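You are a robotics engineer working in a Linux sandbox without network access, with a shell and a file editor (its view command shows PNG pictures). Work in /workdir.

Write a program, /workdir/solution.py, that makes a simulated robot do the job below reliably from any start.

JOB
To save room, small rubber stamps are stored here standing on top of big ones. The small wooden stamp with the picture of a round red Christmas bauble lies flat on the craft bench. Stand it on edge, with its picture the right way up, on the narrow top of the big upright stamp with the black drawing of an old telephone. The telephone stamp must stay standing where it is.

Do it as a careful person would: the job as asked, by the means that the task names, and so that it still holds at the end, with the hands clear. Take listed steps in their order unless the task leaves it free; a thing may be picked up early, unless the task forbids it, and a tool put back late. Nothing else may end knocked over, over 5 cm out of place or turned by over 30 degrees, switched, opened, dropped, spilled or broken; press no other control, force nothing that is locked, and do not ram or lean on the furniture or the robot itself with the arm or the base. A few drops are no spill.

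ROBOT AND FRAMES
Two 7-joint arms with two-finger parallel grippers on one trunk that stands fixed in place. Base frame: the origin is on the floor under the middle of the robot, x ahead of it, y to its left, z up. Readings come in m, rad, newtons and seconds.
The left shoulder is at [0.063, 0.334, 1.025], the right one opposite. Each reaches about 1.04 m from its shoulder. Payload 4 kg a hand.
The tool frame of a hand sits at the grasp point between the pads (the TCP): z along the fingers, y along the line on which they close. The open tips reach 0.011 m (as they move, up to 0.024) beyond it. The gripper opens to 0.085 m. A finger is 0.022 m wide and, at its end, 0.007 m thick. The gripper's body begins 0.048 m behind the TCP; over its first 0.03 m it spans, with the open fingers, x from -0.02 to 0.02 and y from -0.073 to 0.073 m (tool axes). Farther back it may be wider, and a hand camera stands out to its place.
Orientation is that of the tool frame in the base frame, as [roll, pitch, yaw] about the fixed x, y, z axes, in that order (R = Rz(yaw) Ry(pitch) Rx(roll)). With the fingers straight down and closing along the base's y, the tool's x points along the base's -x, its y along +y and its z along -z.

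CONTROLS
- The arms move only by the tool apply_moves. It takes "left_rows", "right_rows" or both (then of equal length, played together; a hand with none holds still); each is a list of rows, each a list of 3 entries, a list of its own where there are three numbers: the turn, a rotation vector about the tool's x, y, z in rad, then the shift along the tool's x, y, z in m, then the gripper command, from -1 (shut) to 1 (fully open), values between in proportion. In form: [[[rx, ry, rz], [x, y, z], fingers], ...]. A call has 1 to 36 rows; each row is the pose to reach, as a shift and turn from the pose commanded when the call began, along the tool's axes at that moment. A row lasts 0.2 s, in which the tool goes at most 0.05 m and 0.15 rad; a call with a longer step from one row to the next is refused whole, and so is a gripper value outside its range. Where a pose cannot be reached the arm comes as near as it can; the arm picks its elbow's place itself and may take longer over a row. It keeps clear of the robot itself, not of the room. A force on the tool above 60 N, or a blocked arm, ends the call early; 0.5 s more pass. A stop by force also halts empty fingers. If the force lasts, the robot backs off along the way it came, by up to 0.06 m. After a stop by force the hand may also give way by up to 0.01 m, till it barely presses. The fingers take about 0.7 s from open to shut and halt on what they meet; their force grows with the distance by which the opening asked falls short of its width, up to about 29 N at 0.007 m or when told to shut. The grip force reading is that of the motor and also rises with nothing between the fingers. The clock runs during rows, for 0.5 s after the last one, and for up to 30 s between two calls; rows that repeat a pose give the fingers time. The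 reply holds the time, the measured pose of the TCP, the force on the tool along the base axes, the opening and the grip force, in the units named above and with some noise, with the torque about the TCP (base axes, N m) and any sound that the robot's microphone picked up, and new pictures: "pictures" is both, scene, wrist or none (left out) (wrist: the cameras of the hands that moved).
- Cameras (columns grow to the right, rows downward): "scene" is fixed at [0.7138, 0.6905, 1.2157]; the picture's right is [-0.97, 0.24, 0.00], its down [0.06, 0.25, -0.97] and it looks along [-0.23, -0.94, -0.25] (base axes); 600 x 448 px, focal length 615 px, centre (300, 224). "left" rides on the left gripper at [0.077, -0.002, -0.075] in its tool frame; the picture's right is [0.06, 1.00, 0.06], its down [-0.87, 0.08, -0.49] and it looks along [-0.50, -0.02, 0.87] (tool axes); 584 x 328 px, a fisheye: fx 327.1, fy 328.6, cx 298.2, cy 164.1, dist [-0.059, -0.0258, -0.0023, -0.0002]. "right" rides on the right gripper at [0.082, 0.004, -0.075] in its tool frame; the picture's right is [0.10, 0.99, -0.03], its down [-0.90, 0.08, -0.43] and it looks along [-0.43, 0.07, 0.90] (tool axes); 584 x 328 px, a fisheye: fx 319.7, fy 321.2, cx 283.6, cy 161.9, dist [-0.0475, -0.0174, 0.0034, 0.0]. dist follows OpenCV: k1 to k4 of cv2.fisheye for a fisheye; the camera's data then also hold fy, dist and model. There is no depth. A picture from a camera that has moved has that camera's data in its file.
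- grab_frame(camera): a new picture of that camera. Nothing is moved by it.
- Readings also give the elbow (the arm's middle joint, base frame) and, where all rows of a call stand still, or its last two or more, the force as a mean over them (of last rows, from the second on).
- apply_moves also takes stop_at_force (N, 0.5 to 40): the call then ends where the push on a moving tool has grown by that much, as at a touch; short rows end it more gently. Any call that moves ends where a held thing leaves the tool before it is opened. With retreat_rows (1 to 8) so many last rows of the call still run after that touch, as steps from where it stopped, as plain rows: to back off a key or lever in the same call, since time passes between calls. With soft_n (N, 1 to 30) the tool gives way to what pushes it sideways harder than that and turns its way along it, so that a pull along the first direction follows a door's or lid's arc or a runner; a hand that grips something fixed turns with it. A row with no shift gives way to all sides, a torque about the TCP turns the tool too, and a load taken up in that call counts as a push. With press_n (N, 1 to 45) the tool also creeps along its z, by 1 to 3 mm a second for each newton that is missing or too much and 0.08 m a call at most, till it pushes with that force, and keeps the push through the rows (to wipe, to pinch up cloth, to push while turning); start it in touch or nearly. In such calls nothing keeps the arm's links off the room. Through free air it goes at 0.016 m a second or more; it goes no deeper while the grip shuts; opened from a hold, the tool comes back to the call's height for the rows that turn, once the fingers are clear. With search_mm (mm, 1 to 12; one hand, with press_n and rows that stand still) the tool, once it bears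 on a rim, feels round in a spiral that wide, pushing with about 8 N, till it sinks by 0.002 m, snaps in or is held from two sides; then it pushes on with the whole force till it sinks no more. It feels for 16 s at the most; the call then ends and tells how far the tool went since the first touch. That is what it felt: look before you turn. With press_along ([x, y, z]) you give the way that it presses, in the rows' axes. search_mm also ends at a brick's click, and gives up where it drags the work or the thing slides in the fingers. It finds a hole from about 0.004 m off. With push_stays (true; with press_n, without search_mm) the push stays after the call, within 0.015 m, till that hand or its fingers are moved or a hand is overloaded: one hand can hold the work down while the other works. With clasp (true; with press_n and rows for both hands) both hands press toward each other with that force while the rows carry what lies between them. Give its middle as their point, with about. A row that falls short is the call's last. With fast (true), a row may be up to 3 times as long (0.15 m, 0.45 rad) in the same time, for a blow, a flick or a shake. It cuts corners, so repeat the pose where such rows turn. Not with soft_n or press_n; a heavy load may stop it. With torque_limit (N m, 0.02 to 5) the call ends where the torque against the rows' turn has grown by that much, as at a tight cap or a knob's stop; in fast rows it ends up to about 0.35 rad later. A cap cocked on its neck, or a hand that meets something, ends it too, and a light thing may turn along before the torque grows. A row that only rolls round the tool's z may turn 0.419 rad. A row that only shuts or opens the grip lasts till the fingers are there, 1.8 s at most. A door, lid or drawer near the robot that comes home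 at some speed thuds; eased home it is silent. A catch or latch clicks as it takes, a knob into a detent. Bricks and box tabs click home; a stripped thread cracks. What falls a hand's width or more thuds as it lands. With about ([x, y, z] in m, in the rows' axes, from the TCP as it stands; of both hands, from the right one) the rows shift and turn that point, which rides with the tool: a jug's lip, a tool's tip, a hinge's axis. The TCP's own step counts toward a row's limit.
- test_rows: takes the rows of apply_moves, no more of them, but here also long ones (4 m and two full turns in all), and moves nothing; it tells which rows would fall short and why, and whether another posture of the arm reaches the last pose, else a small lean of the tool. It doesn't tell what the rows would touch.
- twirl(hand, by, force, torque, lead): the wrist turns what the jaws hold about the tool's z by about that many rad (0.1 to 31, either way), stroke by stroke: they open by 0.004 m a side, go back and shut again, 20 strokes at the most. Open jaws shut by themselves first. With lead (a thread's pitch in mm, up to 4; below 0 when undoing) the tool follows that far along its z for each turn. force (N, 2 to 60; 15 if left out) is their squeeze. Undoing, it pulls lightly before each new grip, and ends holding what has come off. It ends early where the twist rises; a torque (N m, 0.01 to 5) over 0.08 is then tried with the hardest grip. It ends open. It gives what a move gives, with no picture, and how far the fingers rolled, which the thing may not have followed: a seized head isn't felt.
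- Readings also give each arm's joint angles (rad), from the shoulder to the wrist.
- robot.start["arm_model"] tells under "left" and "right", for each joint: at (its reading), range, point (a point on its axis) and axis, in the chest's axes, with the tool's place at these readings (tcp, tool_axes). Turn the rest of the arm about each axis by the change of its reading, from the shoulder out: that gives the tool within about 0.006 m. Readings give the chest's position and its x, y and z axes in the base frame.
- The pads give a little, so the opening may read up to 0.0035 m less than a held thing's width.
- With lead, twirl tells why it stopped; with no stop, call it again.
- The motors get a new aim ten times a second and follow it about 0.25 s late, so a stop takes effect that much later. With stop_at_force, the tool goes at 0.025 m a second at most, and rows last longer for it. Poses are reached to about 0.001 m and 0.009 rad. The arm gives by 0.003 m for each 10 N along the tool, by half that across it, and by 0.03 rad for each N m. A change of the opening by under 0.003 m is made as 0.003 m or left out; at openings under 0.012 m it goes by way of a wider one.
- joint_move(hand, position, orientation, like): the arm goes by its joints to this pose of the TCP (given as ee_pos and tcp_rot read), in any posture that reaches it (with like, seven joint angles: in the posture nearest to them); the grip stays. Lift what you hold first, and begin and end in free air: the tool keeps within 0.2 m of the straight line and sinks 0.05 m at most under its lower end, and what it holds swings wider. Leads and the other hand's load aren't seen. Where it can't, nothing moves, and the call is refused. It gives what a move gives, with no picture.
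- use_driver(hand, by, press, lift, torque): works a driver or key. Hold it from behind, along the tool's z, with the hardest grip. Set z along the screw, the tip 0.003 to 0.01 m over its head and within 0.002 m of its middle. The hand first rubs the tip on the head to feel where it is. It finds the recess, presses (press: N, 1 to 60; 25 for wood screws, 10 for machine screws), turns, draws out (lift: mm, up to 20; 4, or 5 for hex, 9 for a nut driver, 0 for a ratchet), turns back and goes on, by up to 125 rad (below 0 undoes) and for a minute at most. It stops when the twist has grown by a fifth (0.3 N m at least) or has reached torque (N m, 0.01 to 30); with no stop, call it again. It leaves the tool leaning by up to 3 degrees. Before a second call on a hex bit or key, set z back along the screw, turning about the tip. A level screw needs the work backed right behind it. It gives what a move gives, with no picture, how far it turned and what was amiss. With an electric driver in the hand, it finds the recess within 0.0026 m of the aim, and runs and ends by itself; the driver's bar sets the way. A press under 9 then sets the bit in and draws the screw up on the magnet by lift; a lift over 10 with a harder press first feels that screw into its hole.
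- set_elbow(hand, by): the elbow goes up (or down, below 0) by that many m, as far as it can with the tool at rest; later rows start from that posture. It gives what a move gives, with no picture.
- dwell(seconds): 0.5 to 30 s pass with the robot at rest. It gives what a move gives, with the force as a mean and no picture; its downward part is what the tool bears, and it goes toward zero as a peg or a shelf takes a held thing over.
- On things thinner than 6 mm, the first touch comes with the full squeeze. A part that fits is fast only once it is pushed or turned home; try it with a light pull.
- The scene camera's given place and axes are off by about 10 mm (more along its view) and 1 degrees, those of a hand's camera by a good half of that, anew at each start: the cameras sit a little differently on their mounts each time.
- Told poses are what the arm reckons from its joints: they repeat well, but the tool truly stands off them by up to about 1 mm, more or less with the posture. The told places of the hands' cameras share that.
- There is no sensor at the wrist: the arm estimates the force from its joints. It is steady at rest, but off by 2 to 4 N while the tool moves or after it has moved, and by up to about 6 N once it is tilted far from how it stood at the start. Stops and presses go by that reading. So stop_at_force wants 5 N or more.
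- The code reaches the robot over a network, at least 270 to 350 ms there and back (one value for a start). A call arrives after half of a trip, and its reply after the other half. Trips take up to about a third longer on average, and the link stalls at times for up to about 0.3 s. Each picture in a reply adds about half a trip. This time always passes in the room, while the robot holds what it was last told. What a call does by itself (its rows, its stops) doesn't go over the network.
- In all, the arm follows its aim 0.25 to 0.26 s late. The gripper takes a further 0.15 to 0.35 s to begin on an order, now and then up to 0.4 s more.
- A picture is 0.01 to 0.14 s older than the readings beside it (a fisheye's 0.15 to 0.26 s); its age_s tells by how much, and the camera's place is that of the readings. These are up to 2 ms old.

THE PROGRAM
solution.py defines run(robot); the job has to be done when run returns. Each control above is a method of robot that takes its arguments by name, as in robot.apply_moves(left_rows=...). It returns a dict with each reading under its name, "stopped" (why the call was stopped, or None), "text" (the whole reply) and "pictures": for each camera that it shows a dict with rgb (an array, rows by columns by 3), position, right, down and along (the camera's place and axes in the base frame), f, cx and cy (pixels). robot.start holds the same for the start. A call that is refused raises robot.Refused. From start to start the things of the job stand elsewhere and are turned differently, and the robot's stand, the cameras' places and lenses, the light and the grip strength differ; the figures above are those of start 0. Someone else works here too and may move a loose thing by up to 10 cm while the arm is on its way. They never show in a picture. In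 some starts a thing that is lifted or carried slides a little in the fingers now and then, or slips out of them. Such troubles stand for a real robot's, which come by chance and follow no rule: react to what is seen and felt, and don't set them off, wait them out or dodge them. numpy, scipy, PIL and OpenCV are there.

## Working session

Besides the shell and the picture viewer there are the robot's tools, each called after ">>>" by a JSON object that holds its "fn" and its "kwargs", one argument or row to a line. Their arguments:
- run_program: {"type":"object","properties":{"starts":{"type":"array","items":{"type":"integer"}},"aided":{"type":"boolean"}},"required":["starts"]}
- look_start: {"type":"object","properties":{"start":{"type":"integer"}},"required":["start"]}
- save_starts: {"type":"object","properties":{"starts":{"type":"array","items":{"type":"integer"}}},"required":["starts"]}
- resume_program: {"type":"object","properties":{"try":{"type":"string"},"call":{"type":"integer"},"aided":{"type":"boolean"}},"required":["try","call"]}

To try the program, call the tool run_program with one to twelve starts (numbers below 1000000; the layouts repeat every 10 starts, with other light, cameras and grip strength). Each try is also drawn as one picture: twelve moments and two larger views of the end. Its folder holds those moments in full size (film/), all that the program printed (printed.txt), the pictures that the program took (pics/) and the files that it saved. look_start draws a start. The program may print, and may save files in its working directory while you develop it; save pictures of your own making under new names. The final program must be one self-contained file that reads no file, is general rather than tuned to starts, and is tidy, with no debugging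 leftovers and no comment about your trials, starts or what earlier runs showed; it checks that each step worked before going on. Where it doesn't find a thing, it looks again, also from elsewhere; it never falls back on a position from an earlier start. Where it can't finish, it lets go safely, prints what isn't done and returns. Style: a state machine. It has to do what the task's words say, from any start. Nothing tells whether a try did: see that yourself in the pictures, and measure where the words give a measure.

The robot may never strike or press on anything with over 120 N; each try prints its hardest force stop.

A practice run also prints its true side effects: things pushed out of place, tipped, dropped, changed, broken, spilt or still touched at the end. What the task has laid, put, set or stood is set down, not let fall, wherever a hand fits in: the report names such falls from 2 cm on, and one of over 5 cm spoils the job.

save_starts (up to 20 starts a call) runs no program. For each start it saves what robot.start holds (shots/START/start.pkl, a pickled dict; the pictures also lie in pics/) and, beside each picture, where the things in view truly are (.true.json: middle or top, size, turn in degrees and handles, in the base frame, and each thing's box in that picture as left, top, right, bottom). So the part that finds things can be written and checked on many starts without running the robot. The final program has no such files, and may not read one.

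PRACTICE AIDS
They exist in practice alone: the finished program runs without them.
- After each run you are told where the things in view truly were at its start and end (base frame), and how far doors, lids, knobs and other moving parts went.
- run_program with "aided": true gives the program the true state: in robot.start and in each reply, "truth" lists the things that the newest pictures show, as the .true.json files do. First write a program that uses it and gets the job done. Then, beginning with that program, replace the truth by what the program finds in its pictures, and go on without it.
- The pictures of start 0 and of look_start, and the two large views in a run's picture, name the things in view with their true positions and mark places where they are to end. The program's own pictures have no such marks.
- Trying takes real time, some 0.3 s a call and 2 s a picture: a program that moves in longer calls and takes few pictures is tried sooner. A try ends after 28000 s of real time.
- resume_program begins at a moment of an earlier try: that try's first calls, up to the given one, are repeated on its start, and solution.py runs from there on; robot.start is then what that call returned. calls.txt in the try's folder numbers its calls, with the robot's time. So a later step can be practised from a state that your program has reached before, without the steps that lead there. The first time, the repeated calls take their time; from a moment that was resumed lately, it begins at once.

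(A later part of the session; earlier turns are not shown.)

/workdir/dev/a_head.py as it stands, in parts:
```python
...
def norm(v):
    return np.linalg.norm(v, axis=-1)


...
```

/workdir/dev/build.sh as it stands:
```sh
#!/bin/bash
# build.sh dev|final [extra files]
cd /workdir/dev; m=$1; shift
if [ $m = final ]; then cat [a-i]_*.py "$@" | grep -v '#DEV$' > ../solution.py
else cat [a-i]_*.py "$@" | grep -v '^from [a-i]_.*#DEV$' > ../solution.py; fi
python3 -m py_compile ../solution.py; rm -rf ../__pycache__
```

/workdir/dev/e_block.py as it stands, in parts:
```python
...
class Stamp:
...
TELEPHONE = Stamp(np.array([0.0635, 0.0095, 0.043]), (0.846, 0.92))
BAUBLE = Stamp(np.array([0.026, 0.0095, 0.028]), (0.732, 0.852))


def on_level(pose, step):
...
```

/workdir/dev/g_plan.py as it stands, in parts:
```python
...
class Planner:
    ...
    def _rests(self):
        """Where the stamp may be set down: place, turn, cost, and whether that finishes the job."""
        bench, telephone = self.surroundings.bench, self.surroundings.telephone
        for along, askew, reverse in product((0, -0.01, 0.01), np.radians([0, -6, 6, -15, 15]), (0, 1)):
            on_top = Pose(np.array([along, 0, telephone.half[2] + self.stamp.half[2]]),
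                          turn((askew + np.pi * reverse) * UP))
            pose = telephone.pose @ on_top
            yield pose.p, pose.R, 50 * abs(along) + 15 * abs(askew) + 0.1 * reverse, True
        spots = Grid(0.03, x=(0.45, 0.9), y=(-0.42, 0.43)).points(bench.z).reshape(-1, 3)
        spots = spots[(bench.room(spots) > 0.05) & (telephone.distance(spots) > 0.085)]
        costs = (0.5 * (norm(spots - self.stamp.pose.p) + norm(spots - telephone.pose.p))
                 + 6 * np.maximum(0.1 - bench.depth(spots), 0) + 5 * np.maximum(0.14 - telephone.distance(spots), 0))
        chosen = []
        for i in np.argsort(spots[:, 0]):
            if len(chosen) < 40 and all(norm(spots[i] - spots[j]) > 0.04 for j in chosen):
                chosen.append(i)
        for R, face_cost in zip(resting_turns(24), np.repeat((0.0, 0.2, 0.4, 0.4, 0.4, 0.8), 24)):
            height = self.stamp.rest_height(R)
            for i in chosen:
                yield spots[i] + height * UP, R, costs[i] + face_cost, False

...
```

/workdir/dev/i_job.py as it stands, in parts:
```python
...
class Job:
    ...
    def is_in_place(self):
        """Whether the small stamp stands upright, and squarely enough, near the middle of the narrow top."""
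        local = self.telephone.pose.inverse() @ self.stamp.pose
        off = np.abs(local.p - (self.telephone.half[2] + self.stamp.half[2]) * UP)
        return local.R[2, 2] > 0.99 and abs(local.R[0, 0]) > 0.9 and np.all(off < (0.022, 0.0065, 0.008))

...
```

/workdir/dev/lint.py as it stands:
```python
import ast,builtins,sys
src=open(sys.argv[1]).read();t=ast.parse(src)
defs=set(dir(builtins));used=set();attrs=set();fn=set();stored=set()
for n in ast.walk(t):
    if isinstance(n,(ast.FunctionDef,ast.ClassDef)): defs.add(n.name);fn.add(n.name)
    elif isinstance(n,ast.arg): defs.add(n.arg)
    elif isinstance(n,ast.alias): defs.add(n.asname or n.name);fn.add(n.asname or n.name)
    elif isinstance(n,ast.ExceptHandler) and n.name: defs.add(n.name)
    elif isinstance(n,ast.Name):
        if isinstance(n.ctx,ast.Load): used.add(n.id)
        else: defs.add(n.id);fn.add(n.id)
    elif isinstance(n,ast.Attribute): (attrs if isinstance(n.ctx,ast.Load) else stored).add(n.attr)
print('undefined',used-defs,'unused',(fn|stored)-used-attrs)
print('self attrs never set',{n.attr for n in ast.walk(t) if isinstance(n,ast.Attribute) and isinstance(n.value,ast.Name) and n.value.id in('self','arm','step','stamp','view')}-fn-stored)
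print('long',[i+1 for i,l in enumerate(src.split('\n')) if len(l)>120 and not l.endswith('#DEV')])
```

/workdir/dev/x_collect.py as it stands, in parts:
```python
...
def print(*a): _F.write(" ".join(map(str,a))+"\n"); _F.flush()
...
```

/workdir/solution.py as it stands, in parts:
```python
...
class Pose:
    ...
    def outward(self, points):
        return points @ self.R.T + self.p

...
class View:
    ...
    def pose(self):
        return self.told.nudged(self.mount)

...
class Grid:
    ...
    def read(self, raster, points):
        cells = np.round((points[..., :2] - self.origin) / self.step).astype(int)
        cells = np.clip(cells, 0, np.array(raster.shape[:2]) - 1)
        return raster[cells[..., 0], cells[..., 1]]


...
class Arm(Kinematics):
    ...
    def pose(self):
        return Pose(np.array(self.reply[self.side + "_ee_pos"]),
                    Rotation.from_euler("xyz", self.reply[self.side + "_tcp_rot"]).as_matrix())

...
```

View /workdir/o.png

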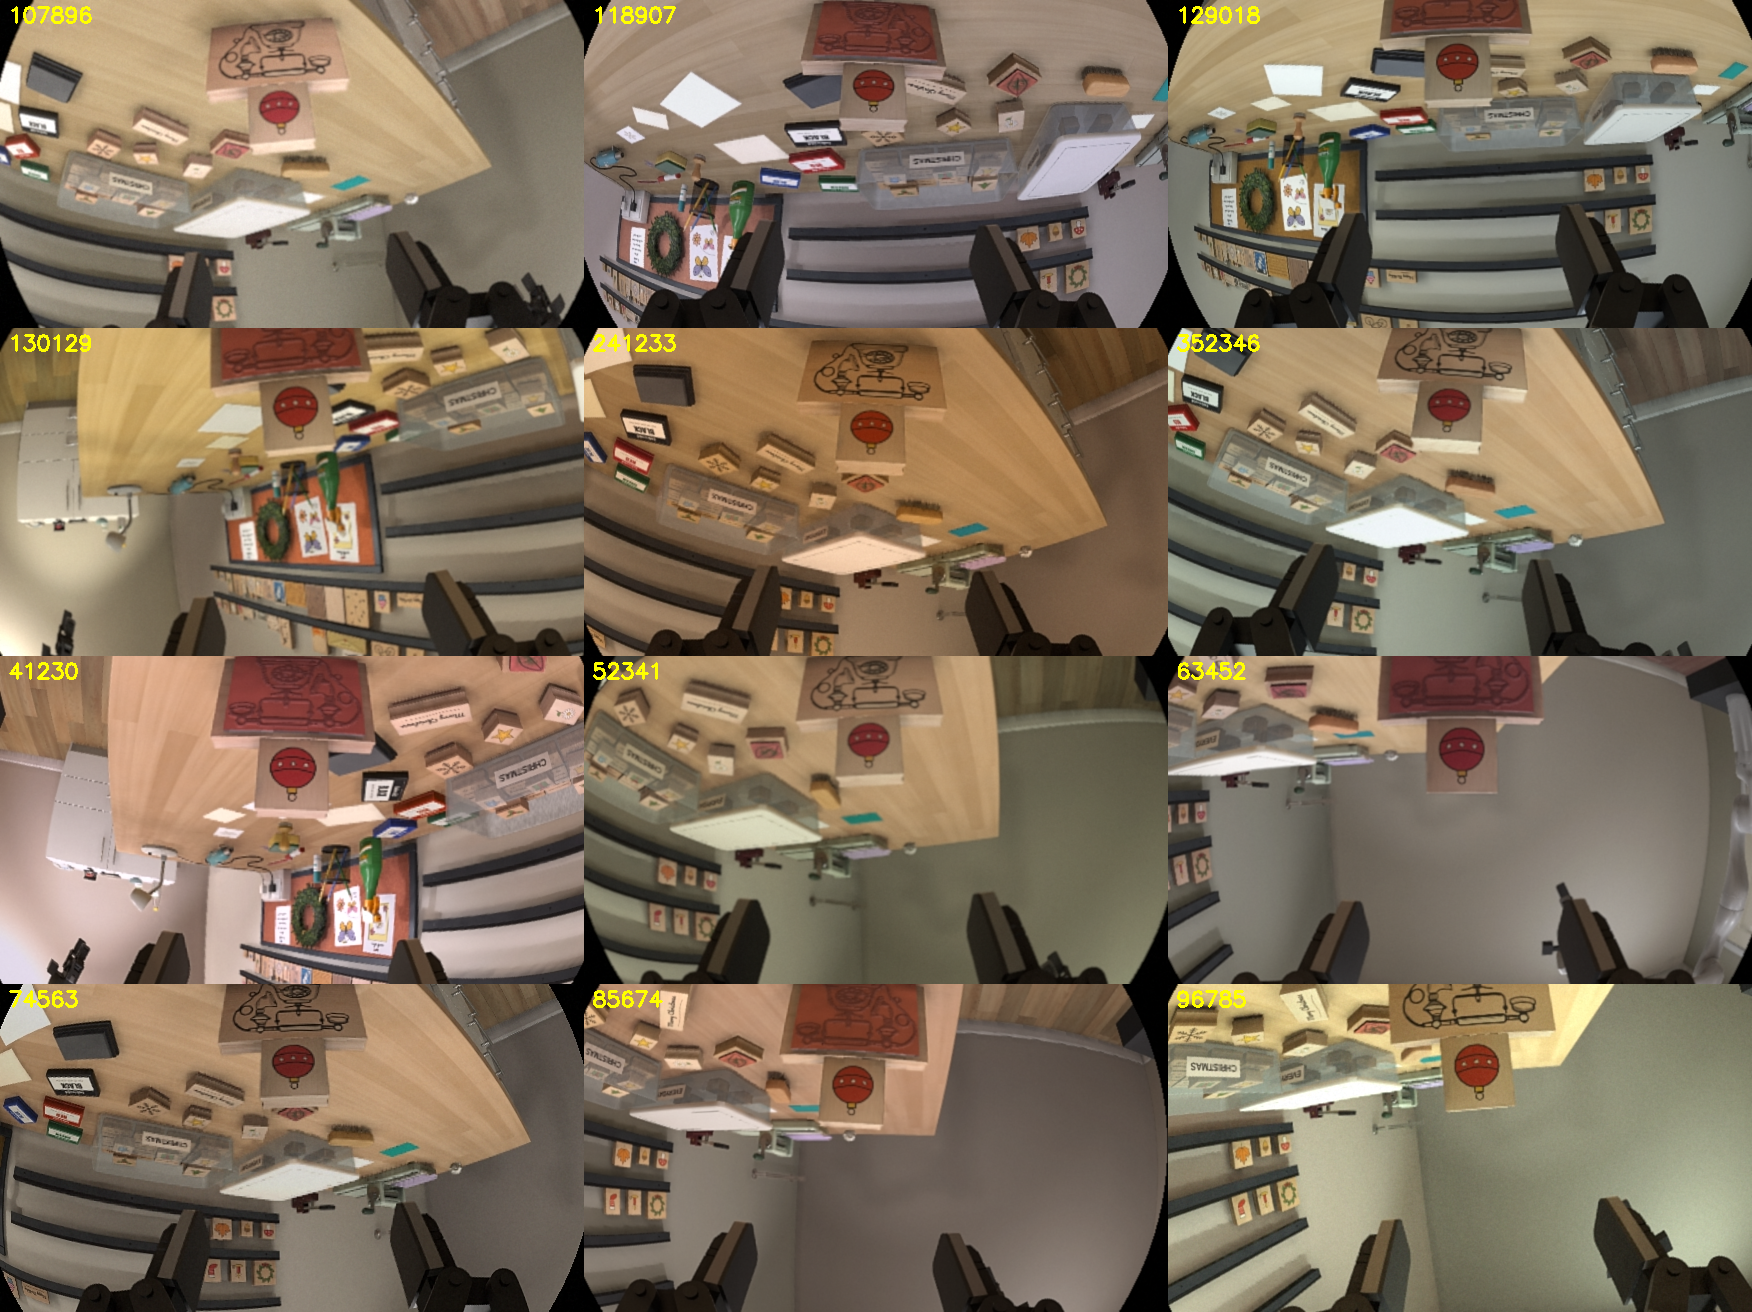

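View /workdir/runs/021_start85674/film.png

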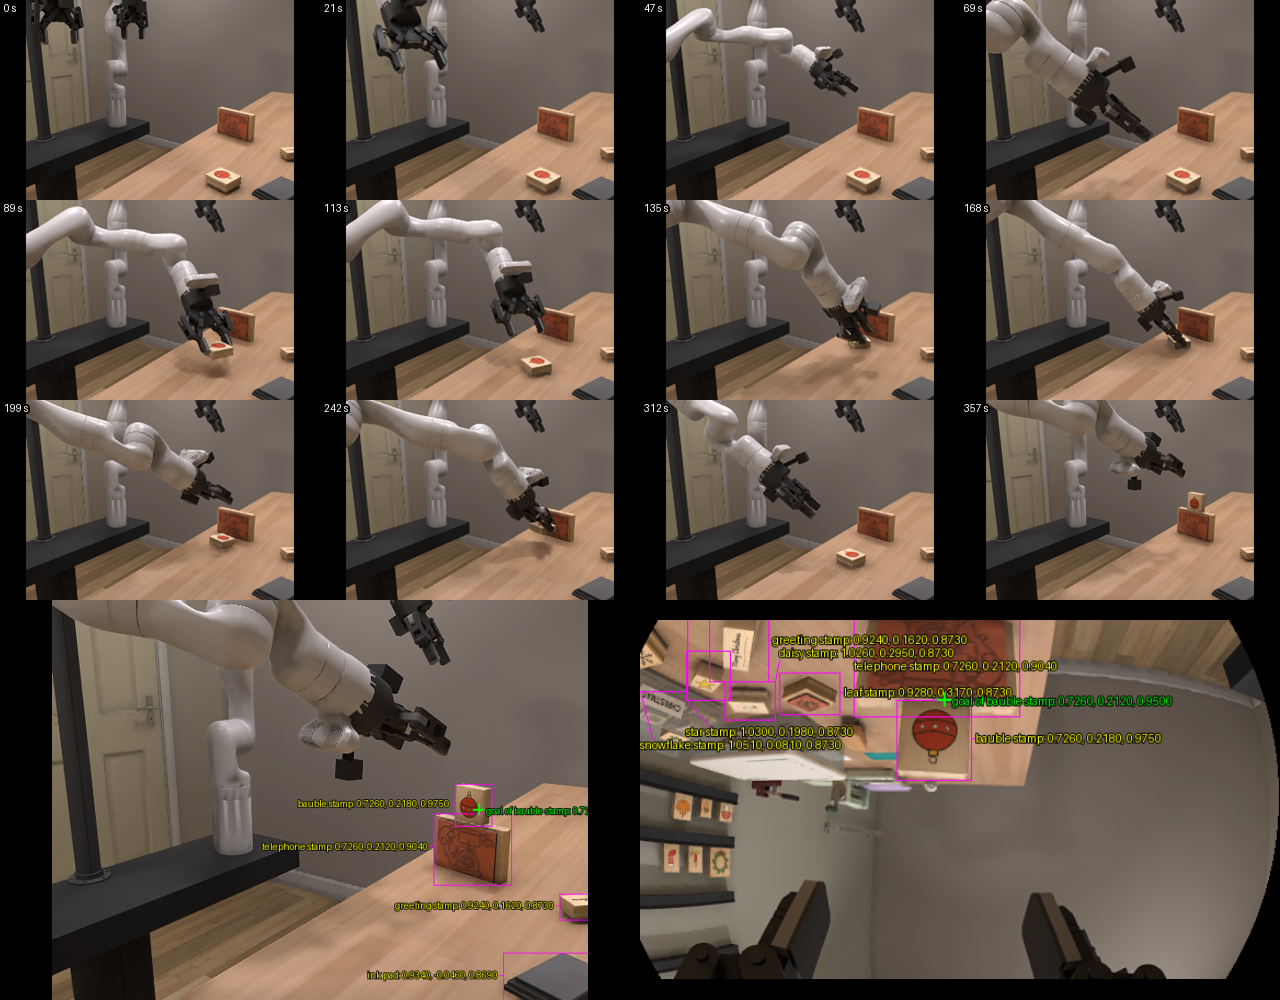

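```bash
cd /workdir/dev; mkdir -p bak2; cp [a-i]_*.py bak2/; python3 - <<'EOF'
def sub(f, old, new):
    s = open(f).read(); assert s.count(old) == 1, (f, old); open(f, 'w').write(s.replace(old, new))
sub('e_block.py', '''BAUBLE = Stamp(np.array([0.026, 0.0095, 0.028]), (0.732, 0.852))
''', '''BAUBLE = Stamp(np.array([0.026, 0.0095, 0.028]), (0.732, 0.852))
BALANCE = np.array([0.0, 0.002, 0.0])       # the small stamp's centre of weight, drawn back by its die
''')
sub('g_plan.py', '''            yield pose.p, pose.R, 50 * abs(along)''', '''            yield pose.outward(-BALANCE), pose.R, 50 * abs(along)''')
sub('i_job.py', '''off = np.abs(local.p - (self''', '''off = np.abs(local.outward(BALANCE) - (self''')
EOF
./build.sh final; python3 lint.py ../solution.py
```

```text
undefined set() unused {'__matmul__', '_'}
self attrs never set set()
long []
```

>>> {"fn": "run_program", "kwargs": {
  "starts": [400010,410121,420232,430343,440454,450565,460676,470787,480898,490909,501018,511122]
}}

```text
start 400010: the program ran to its end; ended at 221 s after 101 calls; force stops 0; side effects: none; picture: runs/022_start400010/film.png
truly, at the start (base frame, m): bauble stamp middle [0.754, -0.077, 0.875], turned -80.0 degrees; telephone stamp middle [0.718, 0.132, 0.906], turned 31.0 degrees
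truly, at the end (base frame, m): bauble stamp middle [0.72, 0.129, 0.977], turned -149.0 degrees; telephone stamp middle [0.718, 0.132, 0.906], turned 31.0 degrees; leaf stamp middle [0.845, 0.311, 0.875], turned -123.0 degrees; greeting stamp middle [0.862, 0.171, 0.875], turned -115.0 degrees; lamp head middle [0.709, -0.739, 1.056], turned to 0.0 degrees (shut -80.0, open 20.0); stamp brush middle [0.818, 0.479, 0.88], turned -51.0 degrees; star stamp middle [0.952, 0.22, 0.875], turned -57.0 degrees; ink pad middle [0.872, 0.03, 0.871], turned -108.0 degrees; daisy stamp middle [0.965, 0.321, 0.875], turned -47.0 degrees; snowflake stamp middle [0.977, 0.117, 0.875], turned -94.0 degrees; button stamp middle [0.974, 0.455, 0.879], turned 11.0 degrees
truly, parts that move: lamp head turns from -80 (shut) to 20 (open) degrees: 0 at the start, 0 to 0 on the way, 0 at the end
Done: the bauble stamp stands upright on the telephone stamp.

start 410121: the program ran to its end; ended at 186 s after 76 calls; force stops 0; side effects: none; picture: runs/022_start410121/film.png
truly, at the start (base frame, m): bauble stamp middle [0.705, -0.175, 0.862], turned -78.0 degrees; telephone stamp middle [0.687, 0.124, 0.893], turned -26.0 degrees
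truly, at the end (base frame, m): bauble stamp middle [0.686, 0.123, 0.964], turned -26.0 degrees; telephone stamp middle [0.687, 0.124, 0.893], turned -26.0 degrees; greeting stamp middle [0.864, 0.061, 0.862], turned -66.0 degrees; ink pad middle [0.865, -0.122, 0.858], turned -114.0 degrees; leaf stamp middle [0.881, 0.178, 0.862], turned -126.0 degrees; snowflake stamp middle [0.97, -0.039, 0.862], turned -39.0 degrees; star stamp middle [0.975, 0.076, 0.862], turned -80.0 degrees; blank card middle [0.802, -0.3, 0.851], turned -90.0 degrees; ink pad lid middle [0.955, -0.173, 0.857], turned -109.0 degrees; daisy stamp middle [0.976, 0.162, 0.862], turned -51.0 degrees
Done: the bauble stamp stands upright on the telephone stamp.

start 420232: the program ran to its end; ended at 157 s after 74 calls; force stops 0; side effects: none; picture: runs/022_start420232/film.png
truly, at the start (base frame, m): bauble stamp middle [0.797, -0.199, 0.873], turned -94.0 degrees; telephone stamp middle [0.745, 0.109, 0.904], turned -180.0 degrees
truly, at the end (base frame, m): bauble stamp middle [0.743, 0.113, 0.975], turned -1.0 degrees; telephone stamp middle [0.745, 0.109, 0.904], turned -180.0 degrees; ink pad middle [0.899, -0.097, 0.869], turned -54.0 degrees; greeting stamp middle [0.938, 0.025, 0.873], turned -124.0 degrees; leaf stamp middle [0.938, 0.162, 0.873], turned -29.0 degrees; snowflake stamp middle [1.037, -0.048, 0.873], turned -122.0 degrees; star stamp middle [1.041, 0.051, 0.873], turned -100.0 degrees; blank card middle [0.866, -0.315, 0.862], turned -136.0 degrees; ink pad lid middle [1.026, -0.166, 0.867], turned -114.0 degrees; daisy stamp middle [1.061, 0.157, 0.873], turned -68.0 degrees
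Done: the bauble stamp stands upright on the telephone stamp.

start 430343: the program ran to its end; ended at 214 s after 99 calls; force stops 0; side effects: none; picture: runs/022_start430343/film.png
truly, at the start (base frame, m): bauble stamp middle [0.809, -0.065, 0.866], turned -96.0 degrees; telephone stamp middle [0.711, 0.159, 0.897], turned -45.0 degrees
truly, at the end (base frame, m): bauble stamp middle [0.711, 0.158, 0.968], turned -45.0 degrees; telephone stamp middle [0.711, 0.159, 0.897], turned -45.0 degrees; ink pad middle [0.928, -0.014, 0.862], turned -61.0 degrees; lamp head middle [0.8, -0.725, 1.048], turned to 0.0 degrees (shut -80.0, open 20.0); greeting stamp middle [0.931, 0.21, 0.866], turned -91.0 degrees; blank card middle [0.917, -0.168, 0.855], turned -51.0 degrees; leaf stamp middle [0.896, 0.343, 0.866], turned -91.0 degrees
truly, parts that move: lamp head turns from -80 (shut) to 20 (open) degrees: 0 at the start, 0 to 0 on the way, 0 at the end
Done: the bauble stamp stands upright on the telephone stamp.

start 440454: the program ran to its end; ended at 161 s after 75 calls; force stops 0; side effects: none; picture: runs/022_start440454/film.png
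truly, at the start (base frame, m): bauble stamp middle [0.823, -0.083, 0.873], turned -103.0 degrees; telephone stamp middle [0.726, 0.212, 0.904], turned 167.0 degrees
truly, at the end (base frame, m): bauble stamp middle [0.726, 0.214, 0.975], turned -13.0 degrees; telephone stamp middle [0.726, 0.212, 0.904], turned 167.0 degrees; greeting stamp middle [0.924, 0.162, 0.873], turned -135.0 degrees; ink pad middle [0.934, -0.046, 0.869], turned -107.0 degrees; leaf stamp middle [0.928, 0.317, 0.873], turned -73.0 degrees; star stamp middle [1.03, 0.198, 0.873], turned -159.0 degrees; snowflake stamp middle [1.051, 0.081, 0.873], turned -112.0 degrees; blank card middle [0.912, -0.217, 0.862], turned -76.0 degrees; ink pad lid middle [1.048, -0.05, 0.867], turned -91.0 degrees; daisy stamp middle [1.026, 0.295, 0.873], turned -119.0 degrees
Setback: stopped in row 18 (right hand): the held thing left the tool; the commanded pose is now the measured one
Done: the bauble stamp stands upright on the telephone stamp.

start 450565: the program ran to its end; ended at 310 s after 141 calls; force stops 0; side effects: none; picture: runs/022_start450565/film.png
truly, at the start (base frame, m): bauble stamp middle [0.825, -0.123, 0.868], turned -77.0 degrees; telephone stamp middle [0.775, 0.151, 0.899], turned -8.0 degrees
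truly, at the end (base frame, m): bauble stamp middle [0.773, 0.148, 0.97], turned -8.0 degrees; telephone stamp middle [0.775, 0.151, 0.899], turned -8.0 degrees; ink pad middle [0.892, -0.029, 0.864], turned -128.0 degrees; greeting stamp middle [0.931, 0.147, 0.868], turned -115.0 degrees; blank card middle [0.955, -0.209, 0.857], turned -90.0 degrees; ink pad lid middle [1.049, -0.054, 0.863], turned -94.0 degrees; snowflake stamp middle [1.053, 0.077, 0.868], turned -72.0 degrees; leaf stamp middle [0.912, 0.27, 0.868], turned -50.0 degrees; star stamp middle [1.037, 0.161, 0.868], turned -134.0 degrees; daisy stamp middle [1.035, 0.28, 0.868], turned -77.0 degrees; small card middle [0.95, -0.343, 0.857], turned -127.0 degrees; let it snow stamp middle [1.158, 0.056, 0.872], turned -88.0 degrees
Setback: stopped in row 14 (right hand): the held thing left the tool; the commanded pose is now the measured one
Setback: the arm can't follow the planned way
Done: the bauble stamp stands upright on the telephone stamp.

start 460676: the program ran to its end; ended at 171 s after 76 calls; force stops 0; side effects: none; picture: runs/022_start460676/film.png
truly, at the start (base frame, m): bauble stamp middle [0.726, -0.206, 0.878], turned -110.0 degrees; telephone stamp middle [0.639, 0.079, 0.909], turned -50.0 degrees
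truly, at the end (base frame, m): bauble stamp middle [0.638, 0.077, 0.98], turned -50.0 degrees; telephone stamp middle [0.639, 0.079, 0.909], turned -50.0 degrees; greeting stamp middle [0.869, 0.043, 0.878], turned -105.0 degrees; ink pad middle [0.831, -0.161, 0.874], turned -102.0 degrees; leaf stamp middle [0.874, 0.172, 0.878], turned -89.0 degrees
Done: the bauble stamp stands upright on the telephone stamp.

start 470787: the program ran to its end; ended at 214 s after 100 calls; force stops 0; side effects: none; picture: runs/022_start470787/film.png
truly, at the start (base frame, m): bauble stamp middle [0.814, -0.038, 0.882], turned -77.0 degrees; telephone stamp middle [0.785, 0.161, 0.912], turned 79.0 degrees
truly, at the end (base frame, m): bauble stamp middle [0.789, 0.16, 0.983], turned -100.0 degrees; telephone stamp middle [0.785, 0.161, 0.912], turned 79.0 degrees; greeting stamp middle [0.911, 0.221, 0.882], turned -119.0 degrees; ink pad middle [0.906, 0.077, 0.878], turned -72.0 degrees; leaf stamp middle [0.899, 0.336, 0.882], turned -122.0 degrees; lamp head middle [0.774, -0.712, 1.063], turned to 0.0 degrees (shut -80.0, open 20.0); star stamp middle [1.013, 0.258, 0.882], turned -138.0 degrees; snowflake stamp middle [1.031, 0.142, 0.882], turned -69.0 degrees; daisy stamp middle [0.999, 0.352, 0.882], turned -76.0 degrees; stamp brush middle [0.889, 0.498, 0.887], turned -88.0 degrees
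truly, parts that move: lamp head turns from -80 (shut) to 20 (open) degrees: 0 at the start, 0 to 0 on the way, 0 at the end
Done: the bauble stamp stands upright on the telephone stamp.

start 480898: the program ran to its end; ended at 170 s after 75 calls; force stops 0; side effects: none; picture: runs/022_start480898/film.png
truly, at the start (base frame, m): bauble stamp middle [0.802, -0.168, 0.863], turned -110.0 degrees; telephone stamp middle [0.714, 0.05, 0.894], turned 81.0 degrees
truly, at the end (base frame, m): bauble stamp middle [0.719, 0.05, 0.965], turned -100.0 degrees; telephone stamp middle [0.714, 0.05, 0.894], turned 81.0 degrees; greeting stamp middle [0.929, 0.072, 0.863], turned -106.0 degrees; ink pad middle [0.899, -0.063, 0.859], turned -119.0 degrees; leaf stamp middle [0.907, 0.215, 0.863], turned -134.0 degrees
Done: the bauble stamp stands upright on the telephone stamp.

start 490909: the program ran to its end; ended at 227 s after 101 calls; force stops 0; side effects: none; picture: runs/022_start490909/film.png
truly, at the start (base frame, m): bauble stamp middle [0.787, -0.221, 0.863], turned -103.0 degrees; telephone stamp middle [0.798, 0.022, 0.894], turned 34.0 degrees
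truly, at the end (base frame, m): bauble stamp middle [0.801, 0.019, 0.965], turned -146.0 degrees; telephone stamp middle [0.798, 0.022, 0.894], turned 34.0 degrees; leaf stamp middle [0.927, 0.164, 0.863], turned -72.0 degrees; greeting stamp middle [0.933, 0.015, 0.863], turned -136.0 degrees; stamp brush middle [0.952, 0.34, 0.868], turned -67.0 degrees; star stamp middle [1.03, 0.048, 0.863], turned -111.0 degrees; daisy stamp middle [1.044, 0.141, 0.863], turned -89.0 degrees; ink pad middle [0.931, -0.139, 0.859], turned -110.0 degrees; snowflake stamp middle [1.043, -0.041, 0.863], turned -86.0 degrees; button stamp middle [1.083, 0.286, 0.867], turned 5.0 degrees
Done: the bauble stamp stands upright on the telephone stamp.

start 501018: the program ran to its end; ended at 167 s after 78 calls; force stops 0; side effects: none; picture: runs/022_start501018/film.png
truly, at the start (base frame, m): bauble stamp middle [0.802, -0.168, 0.863], turned -110.0 degrees; telephone stamp middle [0.714, 0.051, 0.894], turned 81.0 degrees
truly, at the end (base frame, m): bauble stamp middle [0.719, 0.05, 0.965], turned -99.0 degrees; telephone stamp middle [0.714, 0.051, 0.894], turned 81.0 degrees; greeting stamp middle [0.929, 0.072, 0.863], turned -106.0 degrees; ink pad middle [0.899, -0.063, 0.859], turned -119.0 degrees; leaf stamp middle [0.907, 0.215, 0.863], turned -134.0 degrees
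Done: the bauble stamp stands upright on the telephone stamp.

start 511122: the program ran to its end; ended at 410 s after 189 calls; force stops 0; side effects: none; picture: runs/022_start511122/film.png
truly, at the start (base frame, m): bauble stamp middle [0.797, -0.199, 0.873], turned -94.0 degrees; telephone stamp middle [0.745, 0.109, 0.904], turned -180.0 degrees
truly, at the end (base frame, m): bauble stamp middle [0.744, 0.111, 0.975], turned -180.0 degrees; telephone stamp middle [0.745, 0.109, 0.904], turned -180.0 degrees; leaf stamp middle [0.938, 0.162, 0.873], turned -29.0 degrees; greeting stamp middle [0.938, 0.025, 0.873], turned -124.0 degrees; daisy stamp middle [1.061, 0.157, 0.873], turned -68.0 degrees; star stamp middle [1.041, 0.051, 0.873], turned -100.0 degrees; lamp head middle [0.664, -0.857, 1.054], turned to 0.0 degrees (shut -80.0, open 20.0); ink pad middle [0.899, -0.097, 0.869], turned -54.0 degrees
truly, parts that move: lamp head turns from -80 (shut) to 20 (open) degrees: 0 at the start, 0 to 0 on the way, 0 at the end
Setback: the telephone stamp is not seen where it was
Setback: stopped in row 6 (left hand): the held thing left the tool; the commanded pose is now the measured one
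Setback: stopped in row 13 (left hand): the held thing left the tool; the commanded pose is now the measured one
Done: the bauble stamp stands upright on the telephone stamp.
```

```bash
cd /workdir; cp solution.py dev/final_022.py; python3 - <<'EOF'
import glob, cv2, numpy as np
fs=sorted(glob.glob('runs/022_start511122/pics/*.png'))
print([f.split('/')[-1][:-4] for f in fs])
T=[]
for f in fs[:9]+fs[18:24]:
    im=cv2.resize(cv2.imread(f),(438,246))
    cv2.putText(im,f.split('/')[-1],(8,22),0,0.6,(0,255,255),2)
    T.append(im)
cv2.imwrite('o.png',np.vstack([np.hstack(T[i:i+3]) for i in range(0,15,3)]))
EOF
```

```text
['000_left', '000_right', '000_scene', '009_right', '013_right', '016_right', '021_right', '024_right', '028_right', '032_right', '036_right', '042_right', '045_right', '048_right', '053_right', '055_right', '058_right', '063_right', '070_right', '073_right', '076_right', '080_right', '092_right', '095_right', '099_right', '102_right', '106_right', '109_right', '113_right', '118_right', '124_left', '127_left', '130_left', '134_left', '137_left', '141_left', '144_left', '148_left', '153_left', '156_left', '159_left', '166_left', '169_left', '172_left', '178_left', '180_left', '183_left', '190_left', '193_left', '196_left', '202_left', '204_left', '207_left', '212_left', '214_left', '216_left', '220_left', '224_left']
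```

View /workdir/o.png

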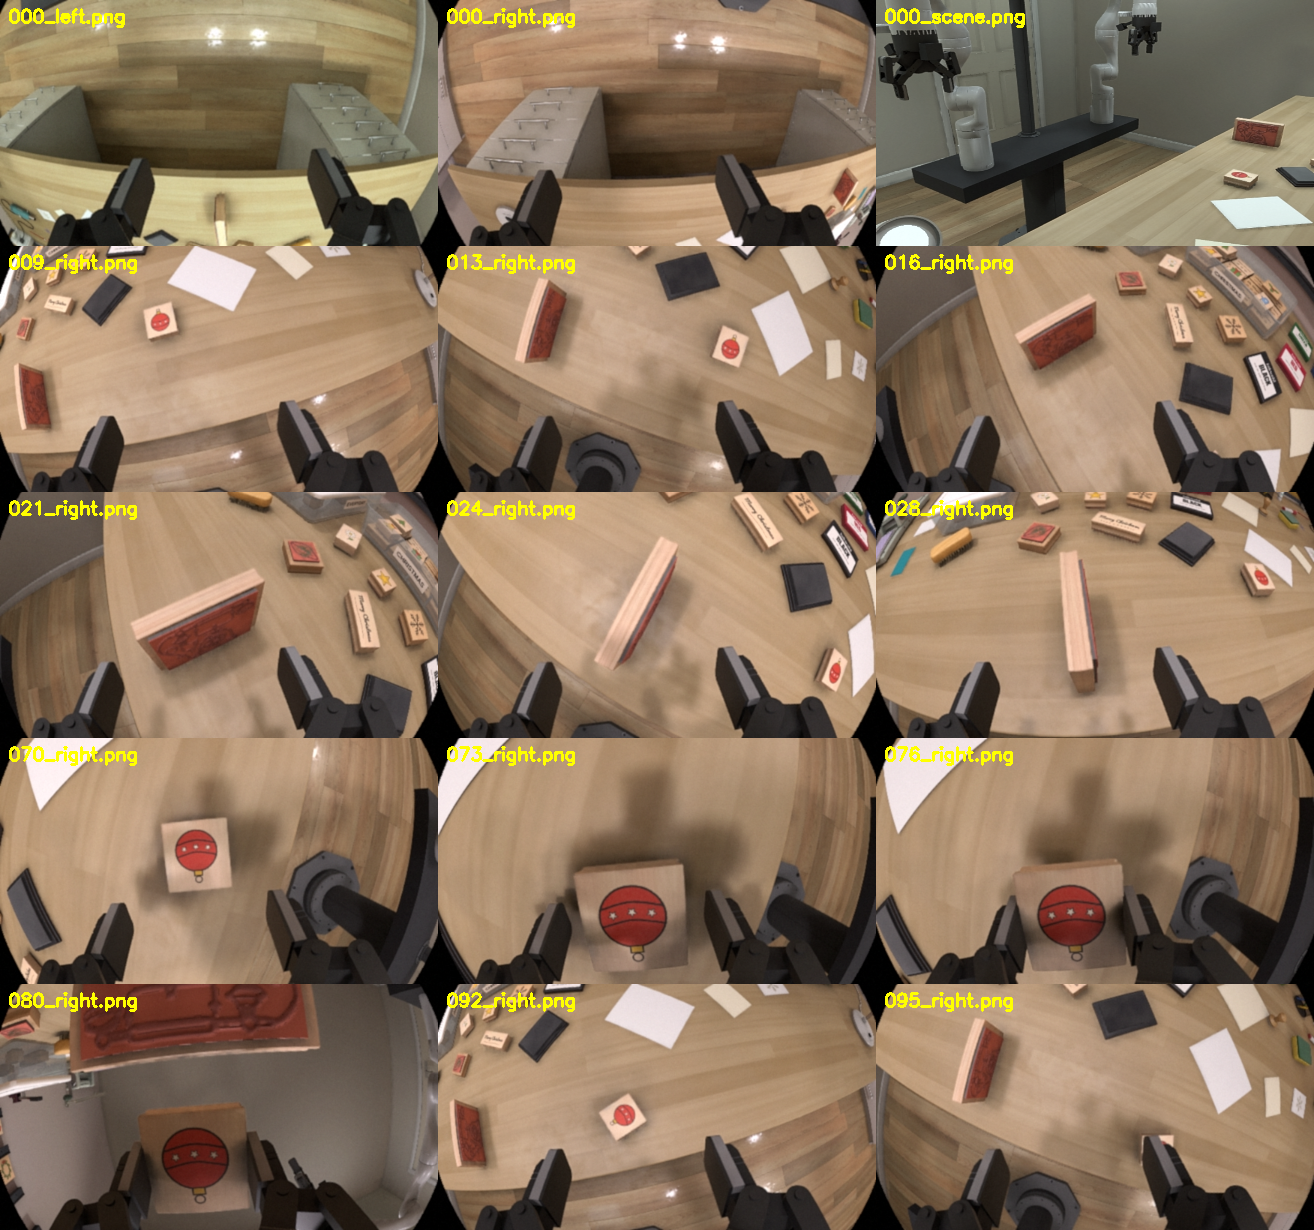

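```bash
cd /workdir/dev; ./build.sh dev; grep -h "tel now" ../runs/01[0-9]*/dev.txt ../runs/020*/dev.txt | python3 -c "
import sys,re,numpy as np
S=[];D=[]
for l in sys.stdin:
    d=np.array(re.search(r'tel now \[([^]]*)\]',l).group(1).split(),float); s=float(re.search(r'score ([-0-9.]+)',l).group(1)); S.append(s); D.append(np.linalg.norm(d))
print(len(S)); print(np.sort(S)[:25]); print(np.sort(D)[::-1][:25].round(1)); print(np.percentile(S,[50]),np.percentile(D,[50,90]))
"
```

```text
77
[0.   0.05 0.17 0.19 0.21 0.24 0.24 0.25 0.25 0.27 0.27 0.29 0.29 0.29
 0.3  0.3  0.31 0.32 0.32 0.32 0.32 0.32 0.32 0.33 0.34]
[3.7 3.4 3.2 3.2 2.9 2.9 2.9 2.5 2.4 2.3 2.3 2.3 2.3 2.2 2.1 2.1 2.  1.9
 1.8 1.8 1.8 1.8 1.8 1.7 1.7]
[0.38] [1.44913767 2.45391078]
```

>>> {"fn": "run_program", "kwargs": {
  "starts": [511122],
  "aided": true
}}

```text
start 511122: the program ran to its end; ended at 160 s after 75 calls; force stops 0; side effects: none; picture: runs/023_start511122/film.png
truly, at the start (base frame, m): bauble stamp middle [0.797, -0.199, 0.873], turned -94.0 degrees; telephone stamp middle [0.745, 0.109, 0.904], turned -180.0 degrees
truly, at the end (base frame, m): bauble stamp middle [0.744, 0.113, 0.975], turned 0.0 degrees; telephone stamp middle [0.745, 0.109, 0.904], turned -180.0 degrees; ink pad middle [0.899, -0.097, 0.869], turned -54.0 degrees; greeting stamp middle [0.938, 0.025, 0.873], turned -124.0 degrees; leaf stamp middle [0.938, 0.162, 0.873], turned -29.0 degrees; snowflake stamp middle [1.037, -0.048, 0.873], turned -122.0 degrees; blank card middle [0.866, -0.315, 0.862], turned -136.0 degrees; star stamp middle [1.041, 0.051, 0.873], turned -100.0 degrees; ink pad lid middle [1.026, -0.166, 0.867], turned -114.0 degrees; daisy stamp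 middle [1.061, 0.157, 0.873], turned -68.0 degrees
Done: the bauble stamp stands upright on the telephone stamp.
```

```bash
cd /workdir/dev; grep "tel \|tel now" ../runs/023_start511122/dev.txt | cut -c1-230; echo; grep -H "tel now" ../runs/01[3-8]*/dev.txt | grep ERR | sed 's/..\/runs\///; s/\/dev.txt://; s/ tel \[[^]]*\]//; s/tilt.*score/score/' | cut -c1-170
```

```text
tel [(0.58, [0.744, 0.114]), (0.57, [0.744, 0.113]), (0.14, [0.744, 0.113]), (0.14, [0.744, 0.112]), (0.11, [1.15, -0.136])]
   [5] tel [0.7454 0.1096 0.9039] yaw -179.7 tilt 0.0 w 126.7 score 0.55 | ERR [ 0.4  0.6 -0.1] true -180.0 0 1.0000 [ 9.1213 -2.092   2.395   3.8935  4.2194 -4.1609]
  tel now [ 1.6  1.5 -2.8] [18] tel [0.7438 0.1081 0.9011] yaw 179.9 tilt 0.0 w 126.7 score 0.18 | ERR [-1.2 -0.9 -2.9] true -180.0 0

013_start20  tel now [-0.2  0.  -0.1] [43] yaw 30.6 score 0.41 | ERR [ 0.1 -0.6 -1.1] true 31.0 0
013_start21  tel now [-1.  -0.6 -0.7] [36] yaw -25.9 score 0.41 | ERR [-1.4 -0.1 -0.1] true -26.0 0
013_start22  tel now [ 0.5 -0.3  1.3] [35] yaw 179.5 score 0.43 | ERR [-2.1  0.4  0.1] true -180.0 0
013_start23  tel now [0.9 0.1 1.6] [35] yaw -45.1 score 0.49 | ERR [-0.5 -1.   0.4] true -45.0 0
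013_start24  tel now [-0.7  0.4  0.6] [28] yaw 167.4 score 0.32 | ERR [-0.9 -0.   0.8] true 167.0 0
013_start25  tel now [ 0.3 -1.4 -0.7] [35] yaw -7.9 score 0.38 | ERR [-0.8 -1.   0.1] true -8.0 0
013_start26  tel now [-0.8 -0.2  0.9] [28] yaw -49.7 score 0.50 | ERR [-1.3  1.   0.3] true -50.0 0
013_start27  tel now [ 1.3 -0.5  0.3] [36] yaw 78.9 score 0.38 | ERR [ 1.3  0.  -0.9] true 79.0 0
013_start28  tel now [-0.7 -2.   2.6] [35] yaw 81.0 score 0.24 | ERR [ 2.4 -1.5 -0.4] true 81.0 0
013_start39  tel now [0.7 0.8 0.9] [54] yaw 34.1 score 0.42 | ERR [-0.5 -0.7  0.5] true 34.0 0
014_start20  tel now [0.3 0.1 0.1] [61] yaw 30.4 score 0.40 | ERR [ 0.3 -0.4 -1.2] true 31.0 0
014_start21  tel now [-1.2  0.4  1.3] [35] yaw -25.6 score 0.42 | ERR [-0.7  0.5  1.1] true -26.0 0
014_start22  tel now [ 1.  -0.   0.7] [36] yaw 179.2 score 0.45 | ERR [-2.4 -0.1 -0.1] true -180.0 0
014_start23  tel now [-0.6  1.2  1. ] [46] yaw -45.2 score 0.44 | ERR [-0.1 -0.  -0.2] true -45.0 0
014_start25  tel now [ 0.5 -1.5 -1. ] [36] yaw -7.9 score 0.42 | ERR [-0.6 -1.1  0.4] true -8.0 0
014_start26  tel now [-1.6 -0.2  0.7] [42] yaw -49.7 score 0.51 | ERR [-1.5  1.1  0.5] true -50.0 0
014_start28  tel now [ 0.  -0.1  0.7] [51] yaw 80.6 score 0.29 | ERR [ 1.2 -0.4 -1.5] true 81.0 0
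014_start39  tel now [1.3 0.4 1.1] [67] yaw 33.5 score 0.36 | ERR [ 1.1 -0.9  0.1] true 34.0 0
015_start29  tel now [-2.9 -2.1  0.8] [26] yaw 49.0 score 0.05 | ERR [-31.6   8.6   1.4] true 34.0 0
015_start29  tel now [ 1.4 -0.2  0.7] [38] yaw 34.1 score 0.40 | ERR [ 0.8 -0.9  1. ] true 34.0 0
015_start30  tel now [ 0.5  0.1 -0.1] [30] yaw 30.7 score 0.41 | ERR [ 0.7 -0.5 -1.8] true 31.0 0
015_start31  tel now [-0.7  0.7  0.7] [35] yaw -25.8 score 0.53 | ERR [-0.   0.3  0.4] true -26.0 0
015_start32  tel now [ 1.4 -0.8 -0.1] [35] yaw 179.2 score 0.33 | ERR [-1.4 -0.6 -1.6] true -180.0 0
015_start33  tel now [ 0.5 -1.2  1.2] [66] yaw -45.2 score 0.50 | ERR [-0.1 -0.9  0.8] true -45.0 0
015_start34  tel now [0.9 0.  1. ] [21] yaw 166.6 score 0.34 | ERR [-2.2  0.1 -0.2] true 167.0 0
015_start36  tel now [-1.2 -0.3  0.8] [27] yaw -49.7 score 0.42 | ERR [-1.7  0.1  0.5] true -50.0 0
015_start37  tel now [ 1.   0.1 -0.2] [30] yaw 78.5 score 0.32 | ERR [0.2 1.  0. ] true 79.0 0
015_start38  tel now [0.4 0.  0.8] [22] yaw 80.9 score 0.35 | ERR [ 0.4 -0.2 -0. ] true 81.0 0
016_start35  tel now [-0.2  0.1  1.6] [16] yaw -7.6 score 0.44 | ERR [-1.5 -0.1 -0.5] true -7.0 0
017_start40  tel now [ 1.3  0.7 -0.6] [34] yaw 30.6 score 0.41 | ERR [-0.6  0.8 -1. ] true 31.0 0
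017_start41  tel now [-0.7 -0.5  0.3] [34] yaw -25.3 score 0.40 | ERR [-0.4 -0.6  0.6] true -26.0 0
017_start42  tel now [ 0.1 -0.4  1. ] [26] yaw 179.5 score 0.48 | ERR [-2.2 -0.   0.3] true -180.0 0
017_start45  tel now [0.4 0.1 1.5] [26] yaw -8.2 score 0.34 | ERR [-0.   0.2  0.4] true -8.0 0
017_start47  tel now [ 0.4  0.5 -1. ] [34] yaw 78.8 score 0.39 | ERR [ 0.1  0.7 -0.9] true 79.0 0
017_start48  tel now [ 0.7  0.2 -0.1] [26] yaw 80.7 score 0.32 | ERR [ 0.5  1.1 -1. ] true 81.0 0
018_start21  tel now [-0.9  0.5  1.1] [40] yaw -25.6 score 0.44 | ERR [-0.5  0.4  0.9] true -26.0 0
018_start23  tel now [-0.3 -0.   1.8] [40] yaw -45.0 score 0.39 | ERR [-0.9 -0.2  0.4] true -45.0 0
018_start24  tel now [-0.9  0.3  0.6] [32] yaw 167.6 score 0.29 | ERR [-0.5 -0.1  0.7] true 167.0 0
018_start26  tel now [-0.9  0.3  1. ] [47] yaw -49.7 score 0.50 | ERR [-0.9  1.3  0.3] true -50.0 0
018_start27  tel now [ 0.5 -0.3 -0.1] [61] yaw 78.7 score 0.37 | ERR [ 0.7 -0.4 -0.4] true 79.0 0
```

```bash
cd /workdir/dev; ./build.sh final; python3 lint.py ../solution.py; cmp ../solution.py final_022.py && echo same
```

```text
undefined set() unused {'_', '__matmul__'}
self attrs never set set()
long []
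same
```

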